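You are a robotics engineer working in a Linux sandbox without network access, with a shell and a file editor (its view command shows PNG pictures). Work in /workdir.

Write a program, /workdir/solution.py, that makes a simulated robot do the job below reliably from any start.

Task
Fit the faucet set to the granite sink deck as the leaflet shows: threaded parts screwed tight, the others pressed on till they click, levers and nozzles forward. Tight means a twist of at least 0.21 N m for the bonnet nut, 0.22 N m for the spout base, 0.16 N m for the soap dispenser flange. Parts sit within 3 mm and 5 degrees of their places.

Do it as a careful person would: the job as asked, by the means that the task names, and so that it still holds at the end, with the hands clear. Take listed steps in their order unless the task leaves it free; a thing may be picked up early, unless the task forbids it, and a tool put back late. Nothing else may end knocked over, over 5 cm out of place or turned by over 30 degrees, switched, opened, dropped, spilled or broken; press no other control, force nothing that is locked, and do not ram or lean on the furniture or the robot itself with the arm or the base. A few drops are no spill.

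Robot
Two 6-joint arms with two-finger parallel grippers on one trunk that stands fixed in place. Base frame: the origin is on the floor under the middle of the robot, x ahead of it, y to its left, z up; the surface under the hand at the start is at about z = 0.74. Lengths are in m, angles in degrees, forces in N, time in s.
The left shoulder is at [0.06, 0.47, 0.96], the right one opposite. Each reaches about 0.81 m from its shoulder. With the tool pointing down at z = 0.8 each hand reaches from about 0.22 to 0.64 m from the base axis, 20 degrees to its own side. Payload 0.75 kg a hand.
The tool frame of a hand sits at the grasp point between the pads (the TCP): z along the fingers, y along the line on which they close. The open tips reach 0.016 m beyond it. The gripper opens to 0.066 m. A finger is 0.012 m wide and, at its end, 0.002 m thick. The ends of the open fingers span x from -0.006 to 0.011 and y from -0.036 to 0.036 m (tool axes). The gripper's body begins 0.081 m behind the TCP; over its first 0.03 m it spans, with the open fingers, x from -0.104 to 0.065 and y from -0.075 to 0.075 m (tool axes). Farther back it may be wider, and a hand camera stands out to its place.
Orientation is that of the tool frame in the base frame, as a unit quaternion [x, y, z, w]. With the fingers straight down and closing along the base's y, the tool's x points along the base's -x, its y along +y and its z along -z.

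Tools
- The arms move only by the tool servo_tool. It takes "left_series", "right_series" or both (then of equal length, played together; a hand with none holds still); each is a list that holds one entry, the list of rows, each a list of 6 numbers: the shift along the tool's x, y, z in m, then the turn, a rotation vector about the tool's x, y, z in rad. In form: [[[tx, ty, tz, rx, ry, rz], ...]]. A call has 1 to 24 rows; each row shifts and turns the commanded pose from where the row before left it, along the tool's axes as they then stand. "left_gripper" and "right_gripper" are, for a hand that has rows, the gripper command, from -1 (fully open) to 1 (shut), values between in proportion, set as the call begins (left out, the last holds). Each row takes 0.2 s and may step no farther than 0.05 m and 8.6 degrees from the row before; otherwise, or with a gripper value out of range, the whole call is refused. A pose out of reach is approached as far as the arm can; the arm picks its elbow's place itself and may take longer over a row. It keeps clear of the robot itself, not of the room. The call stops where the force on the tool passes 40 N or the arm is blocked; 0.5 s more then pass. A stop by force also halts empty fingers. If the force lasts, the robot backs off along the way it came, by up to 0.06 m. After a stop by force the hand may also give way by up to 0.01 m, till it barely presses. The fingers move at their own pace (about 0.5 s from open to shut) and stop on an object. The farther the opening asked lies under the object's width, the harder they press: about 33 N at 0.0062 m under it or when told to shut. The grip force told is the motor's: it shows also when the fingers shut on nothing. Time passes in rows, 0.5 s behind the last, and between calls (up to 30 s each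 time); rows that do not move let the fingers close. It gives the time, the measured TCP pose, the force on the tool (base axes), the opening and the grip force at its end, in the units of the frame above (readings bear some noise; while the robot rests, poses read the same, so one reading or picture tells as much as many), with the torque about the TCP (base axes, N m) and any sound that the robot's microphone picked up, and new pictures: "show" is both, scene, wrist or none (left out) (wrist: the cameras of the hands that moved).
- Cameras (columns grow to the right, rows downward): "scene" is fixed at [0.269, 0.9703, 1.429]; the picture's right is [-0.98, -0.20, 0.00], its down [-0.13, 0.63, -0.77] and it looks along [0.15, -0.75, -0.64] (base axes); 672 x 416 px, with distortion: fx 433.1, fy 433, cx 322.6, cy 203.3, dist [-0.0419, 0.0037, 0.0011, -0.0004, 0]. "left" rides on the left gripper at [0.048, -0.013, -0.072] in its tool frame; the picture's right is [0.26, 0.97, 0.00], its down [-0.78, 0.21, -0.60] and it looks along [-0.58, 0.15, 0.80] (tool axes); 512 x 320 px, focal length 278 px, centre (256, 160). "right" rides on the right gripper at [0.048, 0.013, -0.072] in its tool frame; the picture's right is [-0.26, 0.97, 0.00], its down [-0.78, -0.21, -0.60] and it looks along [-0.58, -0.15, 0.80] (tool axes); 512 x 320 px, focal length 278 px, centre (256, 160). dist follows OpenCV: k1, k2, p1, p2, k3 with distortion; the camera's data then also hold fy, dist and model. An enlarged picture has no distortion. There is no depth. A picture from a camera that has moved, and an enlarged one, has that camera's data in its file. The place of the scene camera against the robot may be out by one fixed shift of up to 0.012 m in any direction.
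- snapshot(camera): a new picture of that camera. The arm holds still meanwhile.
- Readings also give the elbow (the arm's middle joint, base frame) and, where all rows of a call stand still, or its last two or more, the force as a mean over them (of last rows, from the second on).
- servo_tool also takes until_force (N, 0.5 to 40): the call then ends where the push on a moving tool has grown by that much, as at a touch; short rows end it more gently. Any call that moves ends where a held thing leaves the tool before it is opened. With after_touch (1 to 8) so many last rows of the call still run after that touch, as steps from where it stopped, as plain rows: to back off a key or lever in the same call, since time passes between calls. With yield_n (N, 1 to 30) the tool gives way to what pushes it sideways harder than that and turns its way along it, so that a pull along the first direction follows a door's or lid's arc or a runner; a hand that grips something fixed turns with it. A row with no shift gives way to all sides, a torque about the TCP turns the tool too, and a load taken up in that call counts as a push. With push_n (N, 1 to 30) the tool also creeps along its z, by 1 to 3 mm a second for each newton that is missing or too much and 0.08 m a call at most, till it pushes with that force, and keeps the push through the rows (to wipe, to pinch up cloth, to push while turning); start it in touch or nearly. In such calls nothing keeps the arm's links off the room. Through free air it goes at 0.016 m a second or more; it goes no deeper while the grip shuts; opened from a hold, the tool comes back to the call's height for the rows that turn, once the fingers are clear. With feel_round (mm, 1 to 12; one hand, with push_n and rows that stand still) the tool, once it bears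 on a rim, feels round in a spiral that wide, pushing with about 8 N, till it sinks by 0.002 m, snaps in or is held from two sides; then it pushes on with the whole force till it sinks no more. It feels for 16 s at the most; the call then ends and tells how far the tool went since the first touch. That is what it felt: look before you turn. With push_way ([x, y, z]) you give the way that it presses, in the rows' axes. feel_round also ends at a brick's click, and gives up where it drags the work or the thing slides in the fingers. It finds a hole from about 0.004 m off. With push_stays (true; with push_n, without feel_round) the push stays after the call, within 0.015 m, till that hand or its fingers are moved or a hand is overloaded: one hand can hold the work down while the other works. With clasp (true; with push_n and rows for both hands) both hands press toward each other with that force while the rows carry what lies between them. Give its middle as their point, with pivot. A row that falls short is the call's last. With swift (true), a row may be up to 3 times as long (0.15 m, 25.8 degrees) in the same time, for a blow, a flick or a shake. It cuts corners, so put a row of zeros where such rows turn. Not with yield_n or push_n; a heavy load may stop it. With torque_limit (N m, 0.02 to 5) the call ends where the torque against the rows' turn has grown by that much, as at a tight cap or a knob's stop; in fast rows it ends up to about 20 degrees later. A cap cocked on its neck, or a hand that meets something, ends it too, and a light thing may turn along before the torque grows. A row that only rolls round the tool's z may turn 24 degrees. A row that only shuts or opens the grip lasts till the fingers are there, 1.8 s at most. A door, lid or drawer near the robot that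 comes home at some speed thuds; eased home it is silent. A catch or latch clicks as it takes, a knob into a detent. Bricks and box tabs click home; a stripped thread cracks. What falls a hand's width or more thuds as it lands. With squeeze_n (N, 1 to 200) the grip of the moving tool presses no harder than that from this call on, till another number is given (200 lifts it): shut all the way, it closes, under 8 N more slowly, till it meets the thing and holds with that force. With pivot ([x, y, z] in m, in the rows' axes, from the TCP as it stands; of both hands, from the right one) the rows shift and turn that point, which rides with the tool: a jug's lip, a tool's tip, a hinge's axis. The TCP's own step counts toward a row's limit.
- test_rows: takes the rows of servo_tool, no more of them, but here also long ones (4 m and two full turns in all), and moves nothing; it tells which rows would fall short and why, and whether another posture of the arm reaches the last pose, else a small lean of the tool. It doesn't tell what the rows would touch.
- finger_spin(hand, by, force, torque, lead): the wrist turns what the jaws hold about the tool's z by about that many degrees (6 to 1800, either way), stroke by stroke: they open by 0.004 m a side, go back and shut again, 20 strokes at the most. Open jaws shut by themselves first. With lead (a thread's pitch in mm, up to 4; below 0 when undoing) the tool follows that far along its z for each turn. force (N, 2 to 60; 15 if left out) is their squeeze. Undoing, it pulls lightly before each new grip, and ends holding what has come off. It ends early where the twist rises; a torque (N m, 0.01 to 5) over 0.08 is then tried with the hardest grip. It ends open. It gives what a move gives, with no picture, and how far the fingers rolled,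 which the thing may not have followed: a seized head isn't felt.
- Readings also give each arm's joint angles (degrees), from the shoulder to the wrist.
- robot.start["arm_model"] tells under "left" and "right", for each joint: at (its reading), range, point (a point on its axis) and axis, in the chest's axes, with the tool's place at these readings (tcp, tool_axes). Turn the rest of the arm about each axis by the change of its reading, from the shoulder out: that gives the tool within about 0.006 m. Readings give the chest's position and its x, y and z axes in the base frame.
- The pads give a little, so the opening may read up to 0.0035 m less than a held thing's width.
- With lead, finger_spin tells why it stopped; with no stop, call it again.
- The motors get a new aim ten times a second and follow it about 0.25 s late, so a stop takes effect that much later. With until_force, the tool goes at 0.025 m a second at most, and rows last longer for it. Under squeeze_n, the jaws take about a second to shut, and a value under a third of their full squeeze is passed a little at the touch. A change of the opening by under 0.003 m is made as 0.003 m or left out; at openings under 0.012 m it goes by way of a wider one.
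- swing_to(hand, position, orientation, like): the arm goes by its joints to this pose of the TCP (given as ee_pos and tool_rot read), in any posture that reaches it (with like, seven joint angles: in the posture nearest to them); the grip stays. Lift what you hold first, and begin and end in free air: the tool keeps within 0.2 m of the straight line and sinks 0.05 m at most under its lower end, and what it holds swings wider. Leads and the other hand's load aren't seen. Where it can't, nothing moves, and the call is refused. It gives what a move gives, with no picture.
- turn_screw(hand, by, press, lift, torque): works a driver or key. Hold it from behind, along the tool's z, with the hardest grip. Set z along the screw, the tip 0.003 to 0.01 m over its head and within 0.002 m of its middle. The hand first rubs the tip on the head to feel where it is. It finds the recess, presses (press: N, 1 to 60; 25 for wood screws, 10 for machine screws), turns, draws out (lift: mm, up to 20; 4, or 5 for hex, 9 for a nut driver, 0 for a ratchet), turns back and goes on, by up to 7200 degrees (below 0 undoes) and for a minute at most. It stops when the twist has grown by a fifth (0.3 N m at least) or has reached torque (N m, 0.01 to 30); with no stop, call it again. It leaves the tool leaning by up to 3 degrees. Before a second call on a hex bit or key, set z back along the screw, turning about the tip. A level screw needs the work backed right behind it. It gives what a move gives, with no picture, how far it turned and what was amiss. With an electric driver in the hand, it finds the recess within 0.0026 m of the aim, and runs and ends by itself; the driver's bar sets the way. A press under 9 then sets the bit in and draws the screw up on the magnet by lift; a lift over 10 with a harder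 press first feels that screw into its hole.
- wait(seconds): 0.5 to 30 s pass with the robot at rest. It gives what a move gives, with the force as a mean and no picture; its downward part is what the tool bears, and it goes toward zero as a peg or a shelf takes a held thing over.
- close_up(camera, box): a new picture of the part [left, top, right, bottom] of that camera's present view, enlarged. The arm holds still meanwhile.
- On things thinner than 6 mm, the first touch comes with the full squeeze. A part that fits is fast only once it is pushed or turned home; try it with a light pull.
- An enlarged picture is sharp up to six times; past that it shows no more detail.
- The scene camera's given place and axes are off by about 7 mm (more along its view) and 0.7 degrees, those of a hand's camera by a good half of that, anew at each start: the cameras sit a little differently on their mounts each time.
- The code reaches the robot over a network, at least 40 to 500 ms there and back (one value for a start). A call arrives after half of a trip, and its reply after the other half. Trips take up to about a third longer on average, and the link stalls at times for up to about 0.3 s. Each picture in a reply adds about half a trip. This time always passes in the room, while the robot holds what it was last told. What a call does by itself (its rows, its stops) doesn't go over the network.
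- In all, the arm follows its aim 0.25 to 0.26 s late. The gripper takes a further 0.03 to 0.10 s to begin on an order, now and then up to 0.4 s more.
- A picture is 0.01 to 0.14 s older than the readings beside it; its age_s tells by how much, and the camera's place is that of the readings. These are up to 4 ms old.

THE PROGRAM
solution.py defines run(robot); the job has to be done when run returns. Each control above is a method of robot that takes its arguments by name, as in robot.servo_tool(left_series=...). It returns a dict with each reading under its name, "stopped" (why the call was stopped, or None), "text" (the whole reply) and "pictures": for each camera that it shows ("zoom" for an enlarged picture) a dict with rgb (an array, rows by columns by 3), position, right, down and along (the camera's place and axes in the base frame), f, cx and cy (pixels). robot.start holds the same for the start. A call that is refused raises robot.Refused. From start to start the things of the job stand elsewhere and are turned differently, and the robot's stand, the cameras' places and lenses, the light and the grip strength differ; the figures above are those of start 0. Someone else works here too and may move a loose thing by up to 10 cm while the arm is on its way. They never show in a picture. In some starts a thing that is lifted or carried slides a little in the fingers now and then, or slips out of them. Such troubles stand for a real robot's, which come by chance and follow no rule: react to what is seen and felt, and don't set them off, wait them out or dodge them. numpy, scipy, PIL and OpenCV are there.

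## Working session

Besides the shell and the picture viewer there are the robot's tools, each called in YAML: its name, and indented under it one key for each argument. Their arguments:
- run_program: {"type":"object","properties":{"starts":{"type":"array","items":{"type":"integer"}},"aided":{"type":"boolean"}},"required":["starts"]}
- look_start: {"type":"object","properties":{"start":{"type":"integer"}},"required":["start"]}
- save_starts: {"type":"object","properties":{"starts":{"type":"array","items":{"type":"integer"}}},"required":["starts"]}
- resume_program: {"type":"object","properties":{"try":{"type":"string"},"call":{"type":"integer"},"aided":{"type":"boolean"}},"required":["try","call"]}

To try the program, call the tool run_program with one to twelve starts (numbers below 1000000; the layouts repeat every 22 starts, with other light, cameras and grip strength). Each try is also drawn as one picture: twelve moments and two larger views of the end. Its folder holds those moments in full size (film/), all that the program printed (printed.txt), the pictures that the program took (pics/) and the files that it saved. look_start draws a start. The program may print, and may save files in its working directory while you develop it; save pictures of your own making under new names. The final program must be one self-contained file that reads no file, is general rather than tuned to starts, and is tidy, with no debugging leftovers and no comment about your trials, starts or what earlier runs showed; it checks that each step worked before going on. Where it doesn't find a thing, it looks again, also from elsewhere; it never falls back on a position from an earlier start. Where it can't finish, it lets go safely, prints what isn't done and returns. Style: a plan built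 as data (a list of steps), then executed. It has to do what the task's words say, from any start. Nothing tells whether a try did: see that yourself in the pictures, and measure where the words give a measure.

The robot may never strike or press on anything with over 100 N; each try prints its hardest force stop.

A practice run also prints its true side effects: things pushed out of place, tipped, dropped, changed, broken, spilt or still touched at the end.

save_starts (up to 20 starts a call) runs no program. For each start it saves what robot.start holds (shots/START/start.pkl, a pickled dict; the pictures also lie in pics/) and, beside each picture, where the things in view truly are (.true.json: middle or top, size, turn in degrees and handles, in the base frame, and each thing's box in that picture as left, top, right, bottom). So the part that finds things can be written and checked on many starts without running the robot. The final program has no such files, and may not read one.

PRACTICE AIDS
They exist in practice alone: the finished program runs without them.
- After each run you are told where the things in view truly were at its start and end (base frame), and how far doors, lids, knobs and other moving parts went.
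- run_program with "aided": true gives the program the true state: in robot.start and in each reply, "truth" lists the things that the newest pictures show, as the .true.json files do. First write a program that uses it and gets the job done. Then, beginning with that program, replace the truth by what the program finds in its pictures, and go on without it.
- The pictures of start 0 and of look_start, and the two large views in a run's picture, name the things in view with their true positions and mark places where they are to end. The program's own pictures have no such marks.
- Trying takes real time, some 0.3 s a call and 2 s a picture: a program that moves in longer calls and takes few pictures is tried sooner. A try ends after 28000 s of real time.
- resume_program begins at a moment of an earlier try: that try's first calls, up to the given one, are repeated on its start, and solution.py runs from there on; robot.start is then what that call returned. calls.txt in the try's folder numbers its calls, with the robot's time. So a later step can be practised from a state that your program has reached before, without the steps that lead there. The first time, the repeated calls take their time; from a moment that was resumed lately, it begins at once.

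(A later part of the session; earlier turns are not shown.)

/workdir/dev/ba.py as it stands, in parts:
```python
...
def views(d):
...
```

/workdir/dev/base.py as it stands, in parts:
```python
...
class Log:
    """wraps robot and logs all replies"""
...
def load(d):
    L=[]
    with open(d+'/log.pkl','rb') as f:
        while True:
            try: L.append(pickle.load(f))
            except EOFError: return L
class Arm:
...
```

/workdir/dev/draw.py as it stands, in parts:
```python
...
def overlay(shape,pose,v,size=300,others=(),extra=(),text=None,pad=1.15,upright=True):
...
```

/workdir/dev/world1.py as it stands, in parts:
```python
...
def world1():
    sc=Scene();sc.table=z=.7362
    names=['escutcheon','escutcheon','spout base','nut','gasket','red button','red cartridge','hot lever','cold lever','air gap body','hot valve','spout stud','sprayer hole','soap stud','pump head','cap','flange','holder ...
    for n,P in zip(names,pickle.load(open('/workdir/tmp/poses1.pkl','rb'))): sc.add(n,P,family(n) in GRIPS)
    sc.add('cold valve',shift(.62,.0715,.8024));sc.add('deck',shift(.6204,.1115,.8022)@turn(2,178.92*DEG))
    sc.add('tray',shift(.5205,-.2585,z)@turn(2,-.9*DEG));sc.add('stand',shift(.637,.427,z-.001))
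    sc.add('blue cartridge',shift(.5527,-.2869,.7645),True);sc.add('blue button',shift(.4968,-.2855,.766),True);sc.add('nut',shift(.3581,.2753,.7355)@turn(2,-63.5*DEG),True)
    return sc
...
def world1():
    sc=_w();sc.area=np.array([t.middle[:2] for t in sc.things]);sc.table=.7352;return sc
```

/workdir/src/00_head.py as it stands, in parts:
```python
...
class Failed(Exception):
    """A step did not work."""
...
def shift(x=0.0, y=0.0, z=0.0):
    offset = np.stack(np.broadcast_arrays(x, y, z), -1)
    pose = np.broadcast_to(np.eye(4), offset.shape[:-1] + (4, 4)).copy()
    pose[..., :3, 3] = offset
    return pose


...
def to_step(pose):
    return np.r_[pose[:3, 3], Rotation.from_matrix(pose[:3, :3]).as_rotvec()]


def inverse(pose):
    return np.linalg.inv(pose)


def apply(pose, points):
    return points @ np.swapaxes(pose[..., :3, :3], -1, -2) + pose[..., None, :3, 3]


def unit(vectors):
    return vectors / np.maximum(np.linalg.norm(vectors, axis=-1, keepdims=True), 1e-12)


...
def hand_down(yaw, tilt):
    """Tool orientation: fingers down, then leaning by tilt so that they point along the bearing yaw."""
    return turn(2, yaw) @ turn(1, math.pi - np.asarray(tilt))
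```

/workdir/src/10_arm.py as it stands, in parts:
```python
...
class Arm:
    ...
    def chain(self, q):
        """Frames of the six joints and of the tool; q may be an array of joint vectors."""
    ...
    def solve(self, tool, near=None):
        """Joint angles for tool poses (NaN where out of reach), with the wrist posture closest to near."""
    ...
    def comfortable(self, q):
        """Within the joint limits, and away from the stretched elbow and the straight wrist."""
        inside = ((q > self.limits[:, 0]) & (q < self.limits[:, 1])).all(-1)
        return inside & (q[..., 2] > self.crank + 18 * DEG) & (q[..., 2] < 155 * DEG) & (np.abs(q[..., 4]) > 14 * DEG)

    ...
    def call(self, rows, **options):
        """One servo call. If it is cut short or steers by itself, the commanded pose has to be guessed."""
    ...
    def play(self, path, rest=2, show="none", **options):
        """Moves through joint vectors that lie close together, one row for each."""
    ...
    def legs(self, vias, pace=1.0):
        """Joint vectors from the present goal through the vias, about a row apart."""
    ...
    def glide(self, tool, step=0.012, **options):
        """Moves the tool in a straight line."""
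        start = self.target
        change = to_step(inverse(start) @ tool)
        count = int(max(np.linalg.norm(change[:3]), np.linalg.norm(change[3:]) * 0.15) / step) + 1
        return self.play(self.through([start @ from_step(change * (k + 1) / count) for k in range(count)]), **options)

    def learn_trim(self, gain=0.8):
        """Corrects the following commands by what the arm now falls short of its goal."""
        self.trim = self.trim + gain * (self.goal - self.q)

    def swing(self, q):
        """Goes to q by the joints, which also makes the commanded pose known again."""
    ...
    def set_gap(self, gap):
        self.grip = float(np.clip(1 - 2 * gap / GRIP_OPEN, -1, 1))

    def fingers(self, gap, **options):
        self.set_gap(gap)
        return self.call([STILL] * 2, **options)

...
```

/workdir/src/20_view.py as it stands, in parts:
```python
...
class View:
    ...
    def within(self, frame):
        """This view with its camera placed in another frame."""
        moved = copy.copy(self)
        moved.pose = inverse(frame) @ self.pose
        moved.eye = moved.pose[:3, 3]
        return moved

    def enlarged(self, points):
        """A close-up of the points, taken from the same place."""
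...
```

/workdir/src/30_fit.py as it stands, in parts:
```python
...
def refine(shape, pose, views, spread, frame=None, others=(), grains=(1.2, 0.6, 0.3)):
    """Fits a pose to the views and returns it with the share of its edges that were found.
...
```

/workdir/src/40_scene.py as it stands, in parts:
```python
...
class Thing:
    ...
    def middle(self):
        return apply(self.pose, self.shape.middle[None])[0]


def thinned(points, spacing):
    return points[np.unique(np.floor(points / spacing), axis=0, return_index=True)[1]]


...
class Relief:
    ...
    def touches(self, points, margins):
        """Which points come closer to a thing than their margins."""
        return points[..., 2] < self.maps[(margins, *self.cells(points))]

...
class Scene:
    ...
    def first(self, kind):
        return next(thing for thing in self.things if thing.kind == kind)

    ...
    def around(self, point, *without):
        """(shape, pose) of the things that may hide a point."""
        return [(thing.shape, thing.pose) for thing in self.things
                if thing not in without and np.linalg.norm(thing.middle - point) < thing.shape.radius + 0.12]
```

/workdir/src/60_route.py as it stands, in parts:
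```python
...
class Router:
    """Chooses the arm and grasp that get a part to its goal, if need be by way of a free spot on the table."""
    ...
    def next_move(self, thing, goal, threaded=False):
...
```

```bash
cd /workdir; cat dev/lib.py dev/draw.py dev/world1.py; cat solution.py; cat tmp/t.py; ls runs shots start0 start0/*
```

```text
"""loads src/*.py into one namespace, plus dev helpers"""
import glob,pickle,sys,time,json
for _f in sorted(glob.glob('/workdir/src/*.py')): exec(compile(open(_f).read(),_f,'exec'))
np.set_printoptions(suppress=True, precision=4, linewidth=200)
from PIL import Image
sys.path.insert(0,'/workdir/dev')
from base import Log,load
class Fake:
    def __init__(s,start): s.start=start
def replay(d):
    """arms and views of a logged run"""
    L=load(d);rb=Fake(L[0][2]);arms=[Arm(rb,'left'),Arm(rb,'right')];A={a.name:a for a in arms};V=[];tag=None;cam=None
    for i,(n,k,r) in enumerate(L):
        if n=='note':
            if k=='tag': tag=r
            continue
        if 'left_ee_pos' in r:
            for a in arms: a.note(r)
        for c,p in r['pictures'].items():
            h=k.get('camera') if c=='zoom' else c
            if h in A:
                v=View(A[h],p);v.zoom=c=='zoom';v.tag=tag;v.truth=r.get('truth');v.i=i;V.append(v)
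    return arms,V,L
from lib import *
def overlay(shape,pose,v,size=300,others=(),extra=(),text=None,pad=1.15,upright=True):
    P=apply(pose,shape.points[shape.outline(apply(inverse(pose),v.eye[None])[0])]);p=v.project(P)[0]
    p=np.clip(p,0,v.size);c=(p.min(0)+p.max(0))/2;h=max((p.max(0)-p.min(0)).max()/2*pad,8);s=size/2/h*(-1 if upright else 1)
    M=np.array([[s,0,size/2-c[0]*s],[0,s,size/2-c[1]*s]]);im=cv2.warpAffine(v.rgb,M,(size,size),flags=cv2.INTER_CUBIC)
    for (sh,po),col in zip([(shape,pose)]+list(extra),[(255,0,255),(0,255,255),(255,255,0),(255,128,0)]*9):
        P=apply(po,sh.points[sh.outline(apply(inverse(po),v.eye[None])[0])]);P=P[v.shows(P,others)]
        for x in v.project(P)[0]*s+M[:,2]: cv2.circle(im,tuple(np.rint(x*16).astype(int).tolist()),12,col,-1,cv2.LINE_AA,4)
    if text: cv2.putText(im,text,(3,12),0,.42,(255,255,0),1)
    return im
def sheet(ims,W=1500,fn='tmp/a.png'):
    x=y=h=0;S=np.zeros((6000,W,3),np.uint8)
    for im in ims:
        if x+im.shape[1]>W: x=0;y+=h+3;h=0
        S[y:y+im.shape[0],x:x+im.shape[1]]=im[:,:W];x+=im.shape[1]+3;h=max(h,im.shape[0])
    Image.fromarray(S[:y+h]).save('/workdir/'+fn)
"""hand-made scene of start 1"""
from lib import *
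def world1():
    sc=Scene();sc.table=z=.7362
    names=['escutcheon','escutcheon','spout base','nut','gasket','red button','red cartridge','hot lever','cold lever','air gap body','hot valve','spout stud','sprayer hole','soap stud','pump head','cap','flange','holder','pump','cover','sprayer','spout']
    for n,P in zip(names,pickle.load(open('/workdir/tmp/poses1.pkl','rb'))): sc.add(n,P,family(n) in GRIPS)
    sc.add('cold valve',shift(.62,.0715,.8024));sc.add('deck',shift(.6204,.1115,.8022)@turn(2,178.92*DEG))
    sc.add('tray',shift(.5205,-.2585,z)@turn(2,-.9*DEG));sc.add('stand',shift(.637,.427,z-.001))
    sc.add('blue cartridge',shift(.5527,-.2869,.7645),True);sc.add('blue button',shift(.4968,-.2855,.766),True);sc.add('nut',shift(.3581,.2753,.7355)@turn(2,-63.5*DEG),True)
    return sc
_w=world1
def world1():
    sc=_w();sc.area=np.array([t.middle[:2] for t in sc.things]);sc.table=.7352;return sc
import sys; sys.path.insert(0,'/workdir/dev')
from lib import *
def run(robot):
    robot=Log(robot); rng=np.random.default_rng(5); out=open('out.txt','w')
    arms=[Arm(robot,'left'),Arm(robot,'right')]
    E,things=pickle.load(open('/workdir/tmp/cal10.pkl','rb'))
    for a,e in zip(arms,E): a.errors=e
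    T={t['name']:t for t in things.values()};deck=T['granite sink deck'];spout=np.array(T['gooseneck spout']['centre'])
    def park(a): a.follow([a.solve(shift(.22,.55*a.side,1.12)@hand_down(0,0))])
    def safe(a,q):
        for x in np.linspace(a.q,q,12):
            p=a.chain(x)[-1][:3,3]
            if p[2]<.84 or p[0]>deck['centre'][0]-(.04 if p[2]>.98 else .12) or (p[2]<1.03 and np.linalg.norm(p[:2]-spout[:2])<.2): return False
        return True
    def goto(a,q):
        if safe(a,q): a.follow([q],rest=4)
        else:
            m=a.solve(shift(.3,.25*a.side,1.08)@hand_down(-.5*a.side,0.1))
            a.follow([m,q],rest=4)
    def shot(a):
        r=a.note(robot.servo_tool(**{a.name+'_series':[[STILL]]},show='wrist'));return View(a,r['pictures'][a.name])
    def zoom(a,v,P,size,tag):
        c,d=v.project(P);h=max(27,.65*size*v.focal/d)
        robot.note('tag',tag);box=[int(c[0]-1.6*h),int(c[1]-h),int(c[0]+1.6*h),int(c[1]+h)]
        try: robot.close_up(camera=a.name,box=np.clip(box,0,[512,320,512,320]).tolist())
        except robot.Refused as e: print(e,file=out)
    for a in arms: a.swing(a.solve(shift(.22,.55*a.side,1.12)@hand_down(0,0)))
    def view_of(a,P,tilt,dist):
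        for k in range(1500):
            R=hand_down(rng.uniform(-150,150)*DEG,rng.uniform(*tilt)*DEG)@turn(0,rng.uniform(-12,12)*DEG)
            d=R[:3,:3]@unit(np.array([-.48,.13*a.side,.86]))
            eye=P-d*rng.uniform(*dist);Tt=shift(*(eye-R[:3,:3]@[.048,-.013*a.side,-.072]))@R;q=a.solve(Tt)
            p=Tt[:3,3]
            if a.comfortable(q) and p[2]>.87 and eye[2]>.88 and .15<p[0]<deck['centre'][0]-(.05 if p[2]>1 else .14) and p[1]*a.side>-.15 and q[2]<140*DEG and abs(q[0])<100*DEG and (p[2]>1.04 or np.linalg.norm(p[:2]-spout[:2])>.22): return q
    jobs=[('flange',(.366,-.155,.75),.06),('pump head',(.385,.215,.75),.08),('holder',(.576,-.37,.755),.06),('cover',(.385,.1,.755),.08),('cap',(.46,.393,.75),.07),('pump',(.733,-.295,.745),.075),('spout',(.722,.428,.79),.06),('spout',(.61,.428,.85),.06),('sprayer',(.47,.215,.75),.1)]
    for a in arms:
        for n,P,size in jobs:
            P=np.array(P)
            if (P[1]>0.03)!=(a.side>0): continue
            for tilt,dist in(((30,50),(.22,.55)),((20,40),(.22,.5)),((5,25),(.22,.5)),((-35,-10),(.22,.4))):
                q=view_of(a,P,tilt,dist)
                if q is None: print('no view',n,tilt,file=out);continue
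                goto(a,q);robot.note('tag','cal');zoom(a,shot(a),P,size,(n,P))
        park(a)
    L,R=arms
    for a,b in((L,R),(R,L)):
        b.follow([b.solve(shift(.33,-.2*a.side,.98)@hand_down(70*DEG*a.side,50*DEG))],rest=3)
        for gap,yaw in((.066,0),(.066,-90),(.066,90),(.02,45),(.0,0),(.0,-90))[:6 if a is L else 2]:
            a.set_gap(gap);a.follow([a.solve(shift(.42,.14*a.side,.98)@hand_down(yaw*DEG*a.side,0))],rest=4)
            robot.note('tag',('self',));shot(a)
            tag=('gripper',a.name,a.read.copy(),a.gap);robot.note('tag','cal');v=shot(b)
            zoom(b,v,apply(a.pose,np.array([[0,0,-.02]]))[0],.07,tag);zoom(b,v,apply(a.pose,np.array([[-.02,0,-.1]]))[0],.2,tag)
        a.set_gap(.066);park(a);park(b)
import sys; sys.path.insert(0,'/workdir/dev')
from world1 import *
arms,V,L=replay('runs/011_start1');sc=world1();ro=Router(sc,arms)
D=sc.first('deck').pose
G={'gasket':(-40,6),'red cartridge':(-120,1),'blue cartridge':(40,1),'spout base':(-40,3),'nut':(40,13),'escutcheon':(40,0),'hot lever':(-120,37),'cold lever':(40,37),'red button':(-120,61),'cap':(-200,20),'cover':(-200,0),'flange':(200,0),'holder':(120,-14),'pump':(200,-28),'pump head':(200,36),'sprayer':(120,-4),'spout':(-40,13)}
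for k,(y,z) in G.items():
    t=time.time();th=sc.first(k);print(k,[(round(math.degrees(math.acos(r[2,2]))),round(float(r[2,3])*1e3,1)) for r in ro.grasps(th).rests],end=' ')
    try:
        m=ro.next_move(th,D@shift(0,y*MM,z*MM),k in('nut','spout base','flange'));print(m.arm.name,round(m.cost,1),m.final,m.pose[:3,3].round(2),m.pose[2,2].round(2),round(time.time()-t,1))
    except Failed as e: print(e)
runs:
002_start1
003_start0
004_start0
005_start1
006_start1
006_start2
007_start1
007_start2
007_start3
008_start2
009_start2
010_start1
011_start1

shots:
0
1
10
11
12
13
14
15
16
17
18
19
2
3
4
5
6
7
8
9

start0:
pics

start0/pics:
000_left.json
000_left.png
000_right.json
000_right.png
000_scene.json
000_scene.png
```

View /workdir/shots/1/pics/000_scene.png

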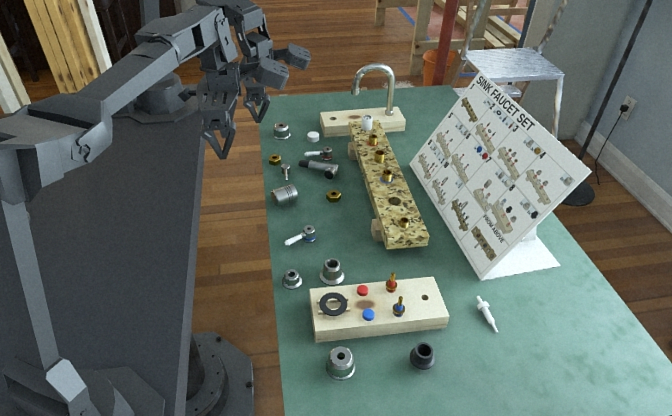

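```bash
cd /workdir; ls shots/1 shots/1/pics runs/011_start1 | head -50; cat dev/base.py; cat runs/011_start1/calls.txt | head -20; python3 -c "
import pickle
E,th=pickle.load(open('tmp/cal10.pkl','rb'))
for k,t in th.items(): print(k,t)
"
```

```text
runs/011_start1:
calls.txt
film
film.png
log.pkl
out.txt
pics
printed.txt
solution.py

shots/1:
pics
start.pkl

shots/1/pics:
000_left.json
000_left.png
000_left.true.json
000_right.json
000_right.png
000_right.true.json
000_scene.json
000_scene.png
000_scene.true.json
import numpy as np, pickle, math
from scipy.spatial.transform import Rotation as Rot
np.set_printoptions(suppress=True, precision=4, linewidth=200)
DOWN=Rot.from_quat([0,1,0,0]).as_matrix()
def rz(d): return Rot.from_euler('z',d,degrees=True).as_matrix()
def ry(d): return Rot.from_euler('y',d,degrees=True).as_matrix()
def rx(d): return Rot.from_euler('x',d,degrees=True).as_matrix()
def ori(yaw=0,pitch=0,roll=0): return rz(yaw)@ry(-pitch)@rx(roll)@DOWN
class Log:
    """wraps robot and logs all replies"""
    def __init__(s,robot):
        s.r=robot; s.start=robot.start; s.Refused=robot.Refused; s.f=open('log.pkl','wb'); s.n=0
        pickle.dump(('start',{},robot.start),s.f); s.f.flush()
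    def __getattr__(s,name):
        def call(**k):
            r=getattr(s.r,name)(**k); s.n+=1
            pickle.dump((name,k,r),s.f); s.f.flush()
            return r
        return call
    def note(s,tag,data):
        pickle.dump(('note',tag,data),s.f); s.f.flush()
def load(d):
    L=[]
    with open(d+'/log.pkl','rb') as f:
        while True:
            try: L.append(pickle.load(f))
            except EOFError: return L
class Arm:
    def __init__(s,robot,h):
        s.robot=robot;s.h=h;s.take(robot.start);s.cp=s.p.copy();s.cR=s.R.copy()
    def take(s,r):
        h=s.h; s.last=r
        s.p=np.array(r[h+'_ee_pos']);s.R=Rot.from_quat(r[h+'_tool_rot']).as_matrix();s.q=np.array(r[h+'_joint angles']);s.F=np.array(r[h+'_wrist_force']);s.gap=r[h+'_finger_gap']
        return r
    def swing(s,p,R,**k):
        r=s.take(s.robot.swing_to(hand=s.h,position=[float(x) for x in p],orientation=[float(x) for x in Rot.from_matrix(R).as_quat()],**k)); s.cp=np.array(p,float);s.cR=R.copy(); return r
    def go(s,p,R=None,step=0.04,rest=1,**k):
        p=np.array(p,float); R=s.cR if R is None else R
        w=Rot.from_matrix(s.cR.T@R).as_rotvec()
        n=int(max(1,math.ceil(np.linalg.norm(p-s.cp)/step),math.ceil(np.degrees(np.linalg.norm(w))/8)))
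        rows=[];Rc=s.cR.copy();d=(p-s.cp)/n
        for i in range(n):
            rows.append([*map(float,Rc.T@d),*map(float,w/n)]);Rc=Rc@Rot.from_rotvec(w/n).as_matrix()
        rows+=[[0.]*6]*rest
        for i in range(0,len(rows),24):
            r=s.take(s.robot.servo_tool(**{s.h+'_series':[rows[i:i+24]]},**k))
            if r['stopped']: print('STOP',r['stopped'])
        s.cp=p;s.cR=R.copy(); return r
1 2.5 s swing_to
2 5.3 s swing_to
3 9.9 s servo_tool
4 11.0 s servo_tool
5 11.7 s close_up
6 14.9 s servo_tool
7 16.0 s servo_tool
8 16.6 s close_up
9 21.1 s servo_tool
10 22.3 s servo_tool
11 22.9 s close_up
12 26.9 s servo_tool
13 28.0 s servo_tool
14 28.6 s close_up
15 33.9 s servo_tool
16 35.0 s servo_tool
17 35.6 s close_up
18 39.8 s servo_tool
19 40.9 s servo_tool
20 41.5 s close_up
('granite sink deck', 0.11) {'name': 'granite sink deck', 'centre': [0.626, 0.106, 0.791], 'size': [0.48, 0.11, 0.102], 'yaw': -91.0, 'tilt': 0, 'foot_top_z': [0.74, 0.842]}
('red faucet cartridge', -0.23) {'name': 'red faucet cartridge', 'centre': [0.556, -0.235, 0.796], 'size': [0.023, 0.023, 0.056], 'yaw': -91.0, 'tilt': 0, 'foot_top_z': [0.768, 0.824]}
('handle escutcheon', 0.41) {'name': 'handle escutcheon', 'centre': [0.396, 0.408, 0.758], 'size': [0.05, 0.05, 0.036], 'yaw': 118.0, 'tilt': 0, 'foot_top_z': [0.74, 0.776]}
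('blue faucet cartridge', -0.29) {'name': 'blue faucet cartridge', 'centre': [0.555, -0.291, 0.796], 'size': [0.023, 0.023, 0.056], 'yaw': -91.0, 'tilt': 0, 'foot_top_z': [0.768, 0.824]}
('handle escutcheon', -0.36) {'name': 'handle escutcheon', 'centre': [0.435, -0.36, 0.758], 'size': [0.05, 0.05, 0.036], 'yaw': -175.0, 'tilt': 0, 'foot_top_z': [0.74, 0.776]}
('spout gasket', -0.26) {'name': 'spout gasket', 'centre': [0.439, -0.26, 0.787], 'size': [0.052, 0.052, 0.003], 'yaw': -91.0, 'tilt': 0, 'foot_top_z': [0.786, 0.789]}
('soap pump', -0.3) {'name': 'soap pump', 'centre': [0.735, -0.301, 0.748], 'size': [0.022, 0.022, 0.078], 'yaw': -171.0, 'tilt': 81, 'foot_top_z': [0.729, 0.768]}
('side sprayer', 0.21) {'name': 'side sprayer', 'centre': [0.478, 0.211, 0.754], 'size': [0.03, 0.052, 0.111], 'yaw': -79.0, 'tilt': 89, 'foot_top_z': [0.737, 0.77]}
('bonnet nut', 0.27) {'name': 'bonnet nut', 'centre': [0.366, 0.273, 0.748], 'size': [0.032, 0.037, 0.016], 'yaw': -64.0, 'tilt': 0, 'foot_top_z': [0.74, 0.756]}
('hot lever handle', 0.27) {'name': 'hot lever handle', 'centre': [0.489, 0.269, 0.756], 'size': [0.03, 0.079, 0.032], 'yaw': -88.0, 'tilt': 0, 'foot_top_z': [0.74, 0.772]}
('red index button', -0.23) {'name': 'red index button', 'centre': [0.5, -0.233, 0.779], 'size': [0.022, 0.022, 0.019], 'yaw': -91.0, 'tilt': 0, 'foot_top_z': [0.77, 0.789]}
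('bonnet nut', 0.09) {'name': 'bonnet nut', 'centre': [0.501, 0.094, 0.748], 'size': [0.032, 0.037, 0.016], 'yaw': 143.0, 'tilt': 0, 'foot_top_z': [0.74, 0.756]}
('cold lever handle', -0.05) {'name': 'cold lever handle', 'centre': [0.4, -0.049, 0.756], 'size': [0.03, 0.079, 0.032], 'yaw': -63.0, 'tilt': 0, 'foot_top_z': [0.74, 0.772]}
('blue index button', -0.29) {'name': 'blue index button', 'centre': [0.499, -0.289, 0.779], 'size': [0.022, 0.022, 0.019], 'yaw': -91.0, 'tilt': 0, 'foot_top_z': [0.77, 0.789]}
('spout base', -0.15) {'name': 'spout base', 'centre': [0.455, -0.155, 0.76], 'size': [0.052, 0.052, 0.04], 'yaw': 161.0, 'tilt': 0, 'foot_top_z': [0.74, 0.78]}
('gooseneck spout', 0.42) {'name': 'gooseneck spout', 'centre': [0.676, 0.423, 0.848], 'size': [0.027, 0.136, 0.202], 'yaw': -90.0, 'tilt': 1, 'foot_top_z': [0.745, 0.951], 'handles': [[0.73, 0.423, 0.848]]}
```

```bash
cd /workdir; cat > src/70_work.py <<'EOF'
# ---------------------------------------------------------------- handling parts

LIFTS = np.array([0, 25, 50, 90, 140, 200]) * MM


def raised(arm, tool, height):
    """A tool pose lifted by so much, and drawn towards the shoulder when it is lifted far."""
    inward = unit((arm.shoulder - tool[:3, 3]) * [1, 1, 0])
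    return shift(*(height * UP + 0.6 * max(height - 0.05, 0) * inward)) @ tool


def corners(shape):
    return np.array(list(itertools.product(*zip(shape.low, shape.high))))


class Handler:
    """Moves one arm at a time, takes parts and lets go of them."""

    def __init__(self, robot):
        self.arms = [Arm(robot, "left"), Arm(robot, "right")]
        self.scene = Scene()
        self.router = Router(self.scene, self.arms)
        self.arm = None
        self.load = self.hold = self.grip = None

    # -- getting about

    def use(self, arm):
        if self.arm not in (None, arm):
            self.travel(shift(0.22, 0.55 * self.arm.side, 1.12) @ hand_down(0, 0))
        self.arm = arm

    def clear(self, path, relief, margin=3):
        """Whether the hand and its load keep clear of all things along a path of joint vectors."""
        points = self.scene.hand.points(self.arm.gap)
        if self.load:
            points = np.vstack([points, apply(self.hold, thinned(self.load.shape.surface, 6 * MM))])
        points = apply(self.arm.chain(path)[-1], points)
        return (points[..., 2].min() > relief.table + relief.MARGINS[margin] and points[..., 0].min() > 0.02
                and not relief.touches(points, margin).any())

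    def way_to(self, start, end, relief):
        """Via points that go up from the start, across and down to the end; None if there are none."""
        arm = self.arm
        ups, downs = ([q] + [arm.solve(raised(arm, arm.chain(q)[-1], lift), q) for lift in LIFTS[1:]] for q in (start, end))
        for i, j in sorted(itertools.product(range(len(LIFTS)), repeat=2), key=sum):
            if (all(arm.comfortable(q) for q in ups[1:i + 1] + downs[1:j + 1])
                    and self.clear(np.linspace(ups[i], downs[j], 30), relief)):
                return ups[1:i + 1] + ups[i:i + 1] * (i > 0) + downs[j:j + 1] * (j > 0) + downs[j::-1]
        return None

    def travel(self, tool, **options):
        arm, relief = self.arm, self.scene.relief(self.load)
        end = arm.solve(tool)
        if np.isnan(end).any():
            raise Failed("out of reach")
        if not arm.aim_known:
            arm.swing(arm.goal)
        vias = self.way_to(arm.goal, end, relief)
        if vias is None:
            home = arm.solve(shift(0.3, 0.25 * arm.side, 1.1) @ hand_down(-0.5 * arm.side, 0.2))
            halves = self.way_to(arm.goal, home, relief), self.way_to(home, end, relief)
            if None in halves:
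                raise Failed("no free way")
            vias = halves[0] + halves[1]
        arm.trim = np.zeros(6)
        arm.play(arm.legs(vias), **options)
        if arm.cut_short:
            raise Failed("the arm was stopped on its way")

    def close_view(self, shape, pose):
        return self.arm.view().enlarged(apply(pose, corners(shape)))

    # -- taking and letting go

    def take(self, thing, move):
        self.use(move.arm)
        arm = self.arm
        arm.set_gap(move.grip.gap)
        self.travel(shift(z=0.025) @ thing.pose @ move.grasp @ shift(z=-0.035), show="wrist")
        view = self.close_view(thing.shape, thing.pose)
        pose, score = refine(thing.shape, thing.pose, [view], (3, 3, 1, 0.3, 0.3, 3), others=self.scene.around(thing.middle, thing))
        thing.pose = pose
        tool = thing.pose @ move.grasp
        arm.glide(shift(z=0.012) @ tool)
        arm.learn_trim()
        arm.glide(tool, step=0.006)
        self.load, self.hold, self.grip = thing, inverse(arm.pose) @ thing.pose, move.grip
        arm.fingers(0)
        self.hold[1, 3] = inverse(move.grasp)[1, 3]
        arm.glide(shift(z=0.045) @ tool, step=0.008, show="wrist")
        self.measure_hold()

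    def measure_hold(self):
        arm, shape = self.arm, self.load.shape
        view = self.close_view(shape, arm.pose @ self.hold)
        self.hold, score = refine(shape, self.hold, [view.within(view.tool)], (1.5, 0.5, 1.5, 1, 5, 1), frame=shift(3 * MM, 0, 9 * MM))
        return score

    def let_go(self, lift=0.045):
        arm = self.arm
        self.load.pose, self.load = arm.pose @ self.hold, None
        arm.fingers(self.grip.gap)
        arm.glide(shift(z=lift) @ arm.target, step=0.008)
EOF
cat > dev/harness.py <<'EOF'
"""dev wrappers: log of calls, overlays of fits, state snapshots"""
import lib
from lib import *
from draw import overlay,sheet
import os
class H:
    out=None;tiles=[];robot=None;t0=time.time();nsheet=0
def say(*a):
    print(*a,file=H.out,flush=True)
def fmt(x,k=1000,n=1): return '['+' '.join(f'{v*k:.{n}f}' for v in np.ravel(x))+']'
def start(robot):
    H.out=open('out.txt','w');H.robot=Log(robot);H.tiles=[];H.nsheet=0;return H.robot
def flush():
    if H.tiles:
        x=y=h=0;W=1500;S=np.zeros((4000,W,3),np.uint8)
        for im in H.tiles:
            if x+im.shape[1]>W: x=0;y+=h+3;h=0
            S[y:y+im.shape[0],x:x+im.shape[1]]=im[:,:W];x+=im.shape[1]+3;h=max(h,im.shape[0])
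        Image.fromarray(S[:y+h]).save(f'sheet{H.nsheet:02d}.jpg',quality=88);H.nsheet+=1;H.tiles=[]
def tile(im,text=None):
    im=np.ascontiguousarray(im).copy()
    if text: cv2.putText(im,text,(3,12),0,.42,(255,255,0),1)
    H.tiles.append(im)
    if sum(t.shape[0]*t.shape[1] for t in H.tiles)>1500*900: flush()
NAMES={}
_refine=lib.refine
def refine_(shape,pose,views,spread,frame=None,others=(),**k):
    p,s=_refine(shape,pose,views,spread,frame,others,**k)
    if H.out and not getattr(H,'quiet',False):
        n=NAMES.get(id(shape),'?');m=apply(p,shape.middle[None])[0]-apply(pose,shape.middle[None])[0]
        say(f'   fit {n} score {s:.2f} moved {fmt(m)} turned {fmt(Rotation.from_matrix(p[:3,:3]@pose[:3,:3].T).as_rotvec(),1/DEG)} -> {fmt(p[:3,3])}')
        try: tile(overlay(shape,p,views[-1],size=240,others=others,text=f'{H.robot.n} {n} {s:.2f}'))
        except Exception as e: say('overlay',e)
    return p,s
lib.refine=refine_;refine=refine_
_call=Arm.call
def call_(self,rows,**o):
    goal=self.target;r=_call(self,rows,**o);e=to_step(inverse(goal)@self.pose)
    extra=[l for l in r['text'].split('\n') if not l.startswith(('left_','right_','time_s','chest'))]
    say(f'{H.robot.n} t{r["time_s"]:.0f} {self.name[0]} n{len(rows)} {({k:(np.round(v,2).tolist() if k in("push_way","pivot") else v) for k,v in o.items() if k!="show"} or "")} at {fmt(self.pose[:3,3])} err {fmt(self.pose[:3,3]-goal[:3,3])} {fmt(goal[:3,:3]@e[3:],1/DEG)} F{fmt(self.force,1,0)} T{fmt(self.torque,1,2)} gap {self.gap*1e3:.1f}',' | '.join(x for x in extra if x.strip())[:300])
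    return r
Arm.call=call_
def names(w):
    for k,s in w.scene.shapes.items(): NAMES[id(s)]=k
def scene_zoom(P,size=.08,text=''):
    c=H.robot.start['pictures']['scene'];d=np.array(P)-c['position'];z=d@c['along'];u=c['cx']+c['f']*(d@c['right'])/z;v=c['cy']+c['f']*(d@c['down'])/z;h=max(size*c['f']/z/2,30)
    r=H.robot.close_up(camera='scene',box=[int(u-1.6*h),int(v-h),int(u+1.6*h),int(v+h)]);im=r['pictures']['zoom']['rgb']
    tile(cv2.resize(im,None,fx=240/im.shape[0],fy=240/im.shape[0],interpolation=cv2.INTER_AREA),f'{H.robot.n} {text}')
def wide(v,text=''):
    tile(cv2.resize(v.rgb[::-1,::-1],(384,240),interpolation=cv2.INTER_AREA),f'{H.robot.n} {text}')
def worker1(robot,cls):
    from world1 import world1
    w=cls(robot);w.scene=world1();w.router=Router(w.scene,w.arms);names(w)
    for a,e in zip(w.arms,pickle.load(open('/workdir/tmp/cal10.pkl','rb'))[0]): a.errors=e;a.goal=a.q
    yy,ss=np.meshgrid(np.arange(-.12,.33,.01),np.arange(0,.3,.01));w.scene.clutter=np.c_[.73+.5*ss.ravel(),yy.ravel(),.74+.87*ss.ravel()]
    for a in w.arms: a.swing(a.solve(shift(.22,.55*a.side,1.12)@hand_down(0,0)))
    return w
EOF
cat > solution.py <<'EOF'
import sys; sys.path.insert(0,'/workdir/dev')
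from harness import *
def run(robot):
    robot=start(robot);w=worker1(robot,Handler);sc=w.scene;D=sc.first('deck').pose
    try:
        for kind,st,y,z,top in(('red cartridge','hot valve',-120,1,22),('blue cartridge','cold valve',40,1,22)):
            th=sc.first(kind);S=sc.first(st);goal=shift(*S.pose[:3,3])@shift(z=z*MM)
            while True:
                m=w.router.next_move(th,goal);say('MOVE',kind,m.arm.name,m.final,round(m.cost,1),fmt(m.pose[:3,3]),'tilt',fmt((m.pose@m.grasp)[:3,2],1,2))
                w.take(th,m);a=w.arm;say('hold',fmt(to_step(m.grasp@w.hold)[:3]),fmt(to_step(m.grasp@w.hold)[3:],1/DEG))
                if m.final: break
                w.travel(shift(z=.02)@m.pose@inverse(w.hold));a.learn_trim();a.glide(shift(z=.001)@m.pose@inverse(w.hold),step=.005);w.let_go();th.pose=m.pose
            w.travel(shift(z=(top+15)*MM)@m.pose@inverse(w.hold),show='wrist');v=a.view();wide(v)
            w.measure_hold()
            oth=sc.around(S.middle,S,th)+[(th.shape,a.pose@w.hold)]
            p,s=refine(S.shape,S.pose,[v.enlarged(apply(S.pose,corners(S.shape)))],(1.5,1.5,1.5,.1,.1,.1),others=oth)
            goal=shift(*(p[:3,3]-S.pose[:3,3]))@m.pose
            a.learn_trim();a.glide(shift(z=(top+7)*MM)@goal@inverse(w.hold),step=.004)
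            a.learn_trim();a.glide(shift(z=(top+2)*MM)@goal@inverse(w.hold),step=.003)
            scene_zoom(S.middle)
            a.learn_trim();a.glide(shift(z=8*MM)@goal@inverse(w.hold),step=.003,show='wrist');wide(a.view())
            say('part at',fmt((a.pose@w.hold)[:3,3]-goal[:3,3]))
            for F in(5,15,28):
                a.call([STILL]*8,push_n=F,push_way=(a.pose[:3,:3].T@-UP).tolist(),show='wrist');wide(a.view());say('part at',fmt((a.pose@w.hold)[:3,3]-goal[:3,3]))
            a.call([STILL]*4);w.measure_hold();say('part at',fmt((a.pose@w.hold)[:3,3]-goal[:3,3]))
            w.let_go();scene_zoom(S.middle);th.loose=False
            p,s=refine(th.shape,th.pose,[w.close_view(th.shape,th.pose)],(1,1,3,1,1,.1),others=sc.around(th.middle,th))
    finally: flush()
EOF
```

```text
(no output)
```

run_program:
  starts: [1]
  aided: true

```text
start 1: the program ran to its end; ended at 181 s after 82 calls; force stops 0; side effects: none; picture: runs/012_start1/film.png
truly, at the start (base frame, m): granite sink deck middle [0.626, 0.106, 0.791], turned -91.0 degrees; red faucet cartridge middle [0.556, -0.235, 0.796], turned -91.0 degrees; handle escutcheon middle [0.396, 0.408, 0.758], turned 118.0 degrees; blue faucet cartridge middle [0.555, -0.291, 0.796], turned -91.0 degrees; handle escutcheon middle [0.435, -0.36, 0.758], turned -175.0 degrees; spout gasket middle [0.439, -0.26, 0.787], turned -91.0 degrees; soap pump middle [0.735, -0.301, 0.748], turned -171.0 degrees; side sprayer middle [0.478, 0.211, 0.754], turned -79.0 degrees; bonnet nut middle [0.366, 0.273, 0.748], turned -64.0 degrees; hot lever handle middle [0.489, 0.269, 0.756], turned -88.0 degrees; red index button middle [0.5, -0.233, 0.779], turned -91.0 degrees;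 bonnet nut middle [0.501, 0.094, 0.748], turned 143.0 degrees; cold lever handle middle [0.4, -0.049, 0.756], turned -63.0 degrees; blue index button middle [0.499, -0.289, 0.779], turned -91.0 degrees; spout base middle [0.455, -0.155, 0.76], turned 161.0 degrees; gooseneck spout middle [0.676, 0.423, 0.848], turned -90.0 degrees
truly, at the end (base frame, m): granite sink deck middle [0.626, 0.106, 0.791], turned -91.0 degrees; red faucet cartridge middle [0.634, 0.224, 0.85], turned -72.0 degrees; handle escutcheon middle [0.396, 0.408, 0.758], turned 118.0 degrees; blue faucet cartridge middle [0.633, 0.055, 0.849], turned -28.0 degrees; handle escutcheon middle [0.435, -0.36, 0.758], turned -175.0 degrees; spout gasket middle [0.438, -0.26, 0.787], turned -92.0 degrees; soap pump middle [0.735, -0.301, 0.748], turned -171.0 degrees; side sprayer middle [0.478, 0.211, 0.754], turned -79.0 degrees; bonnet nut middle [0.366, 0.273, 0.748], turned -64.0 degrees; hot lever handle middle [0.489, 0.269, 0.756], turned -88.0 degrees; red index button middle [0.5, -0.234, 0.779], turned -92.0 degrees; bonnet nut middle [0.501, 0.094, 0.748], turned 143.0 degrees; cold lever handle middle [0.4, -0.049, 0.756], turned -63.0 degrees; blue index button middle [0.498, -0.289, 0.779], turned -92.0 degrees; spout base middle [0.455, -0.155, 0.76], turned 161.0 degrees; gooseneck spout middle [0.676, 0.423, 0.848], turned -90.0 degrees
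```

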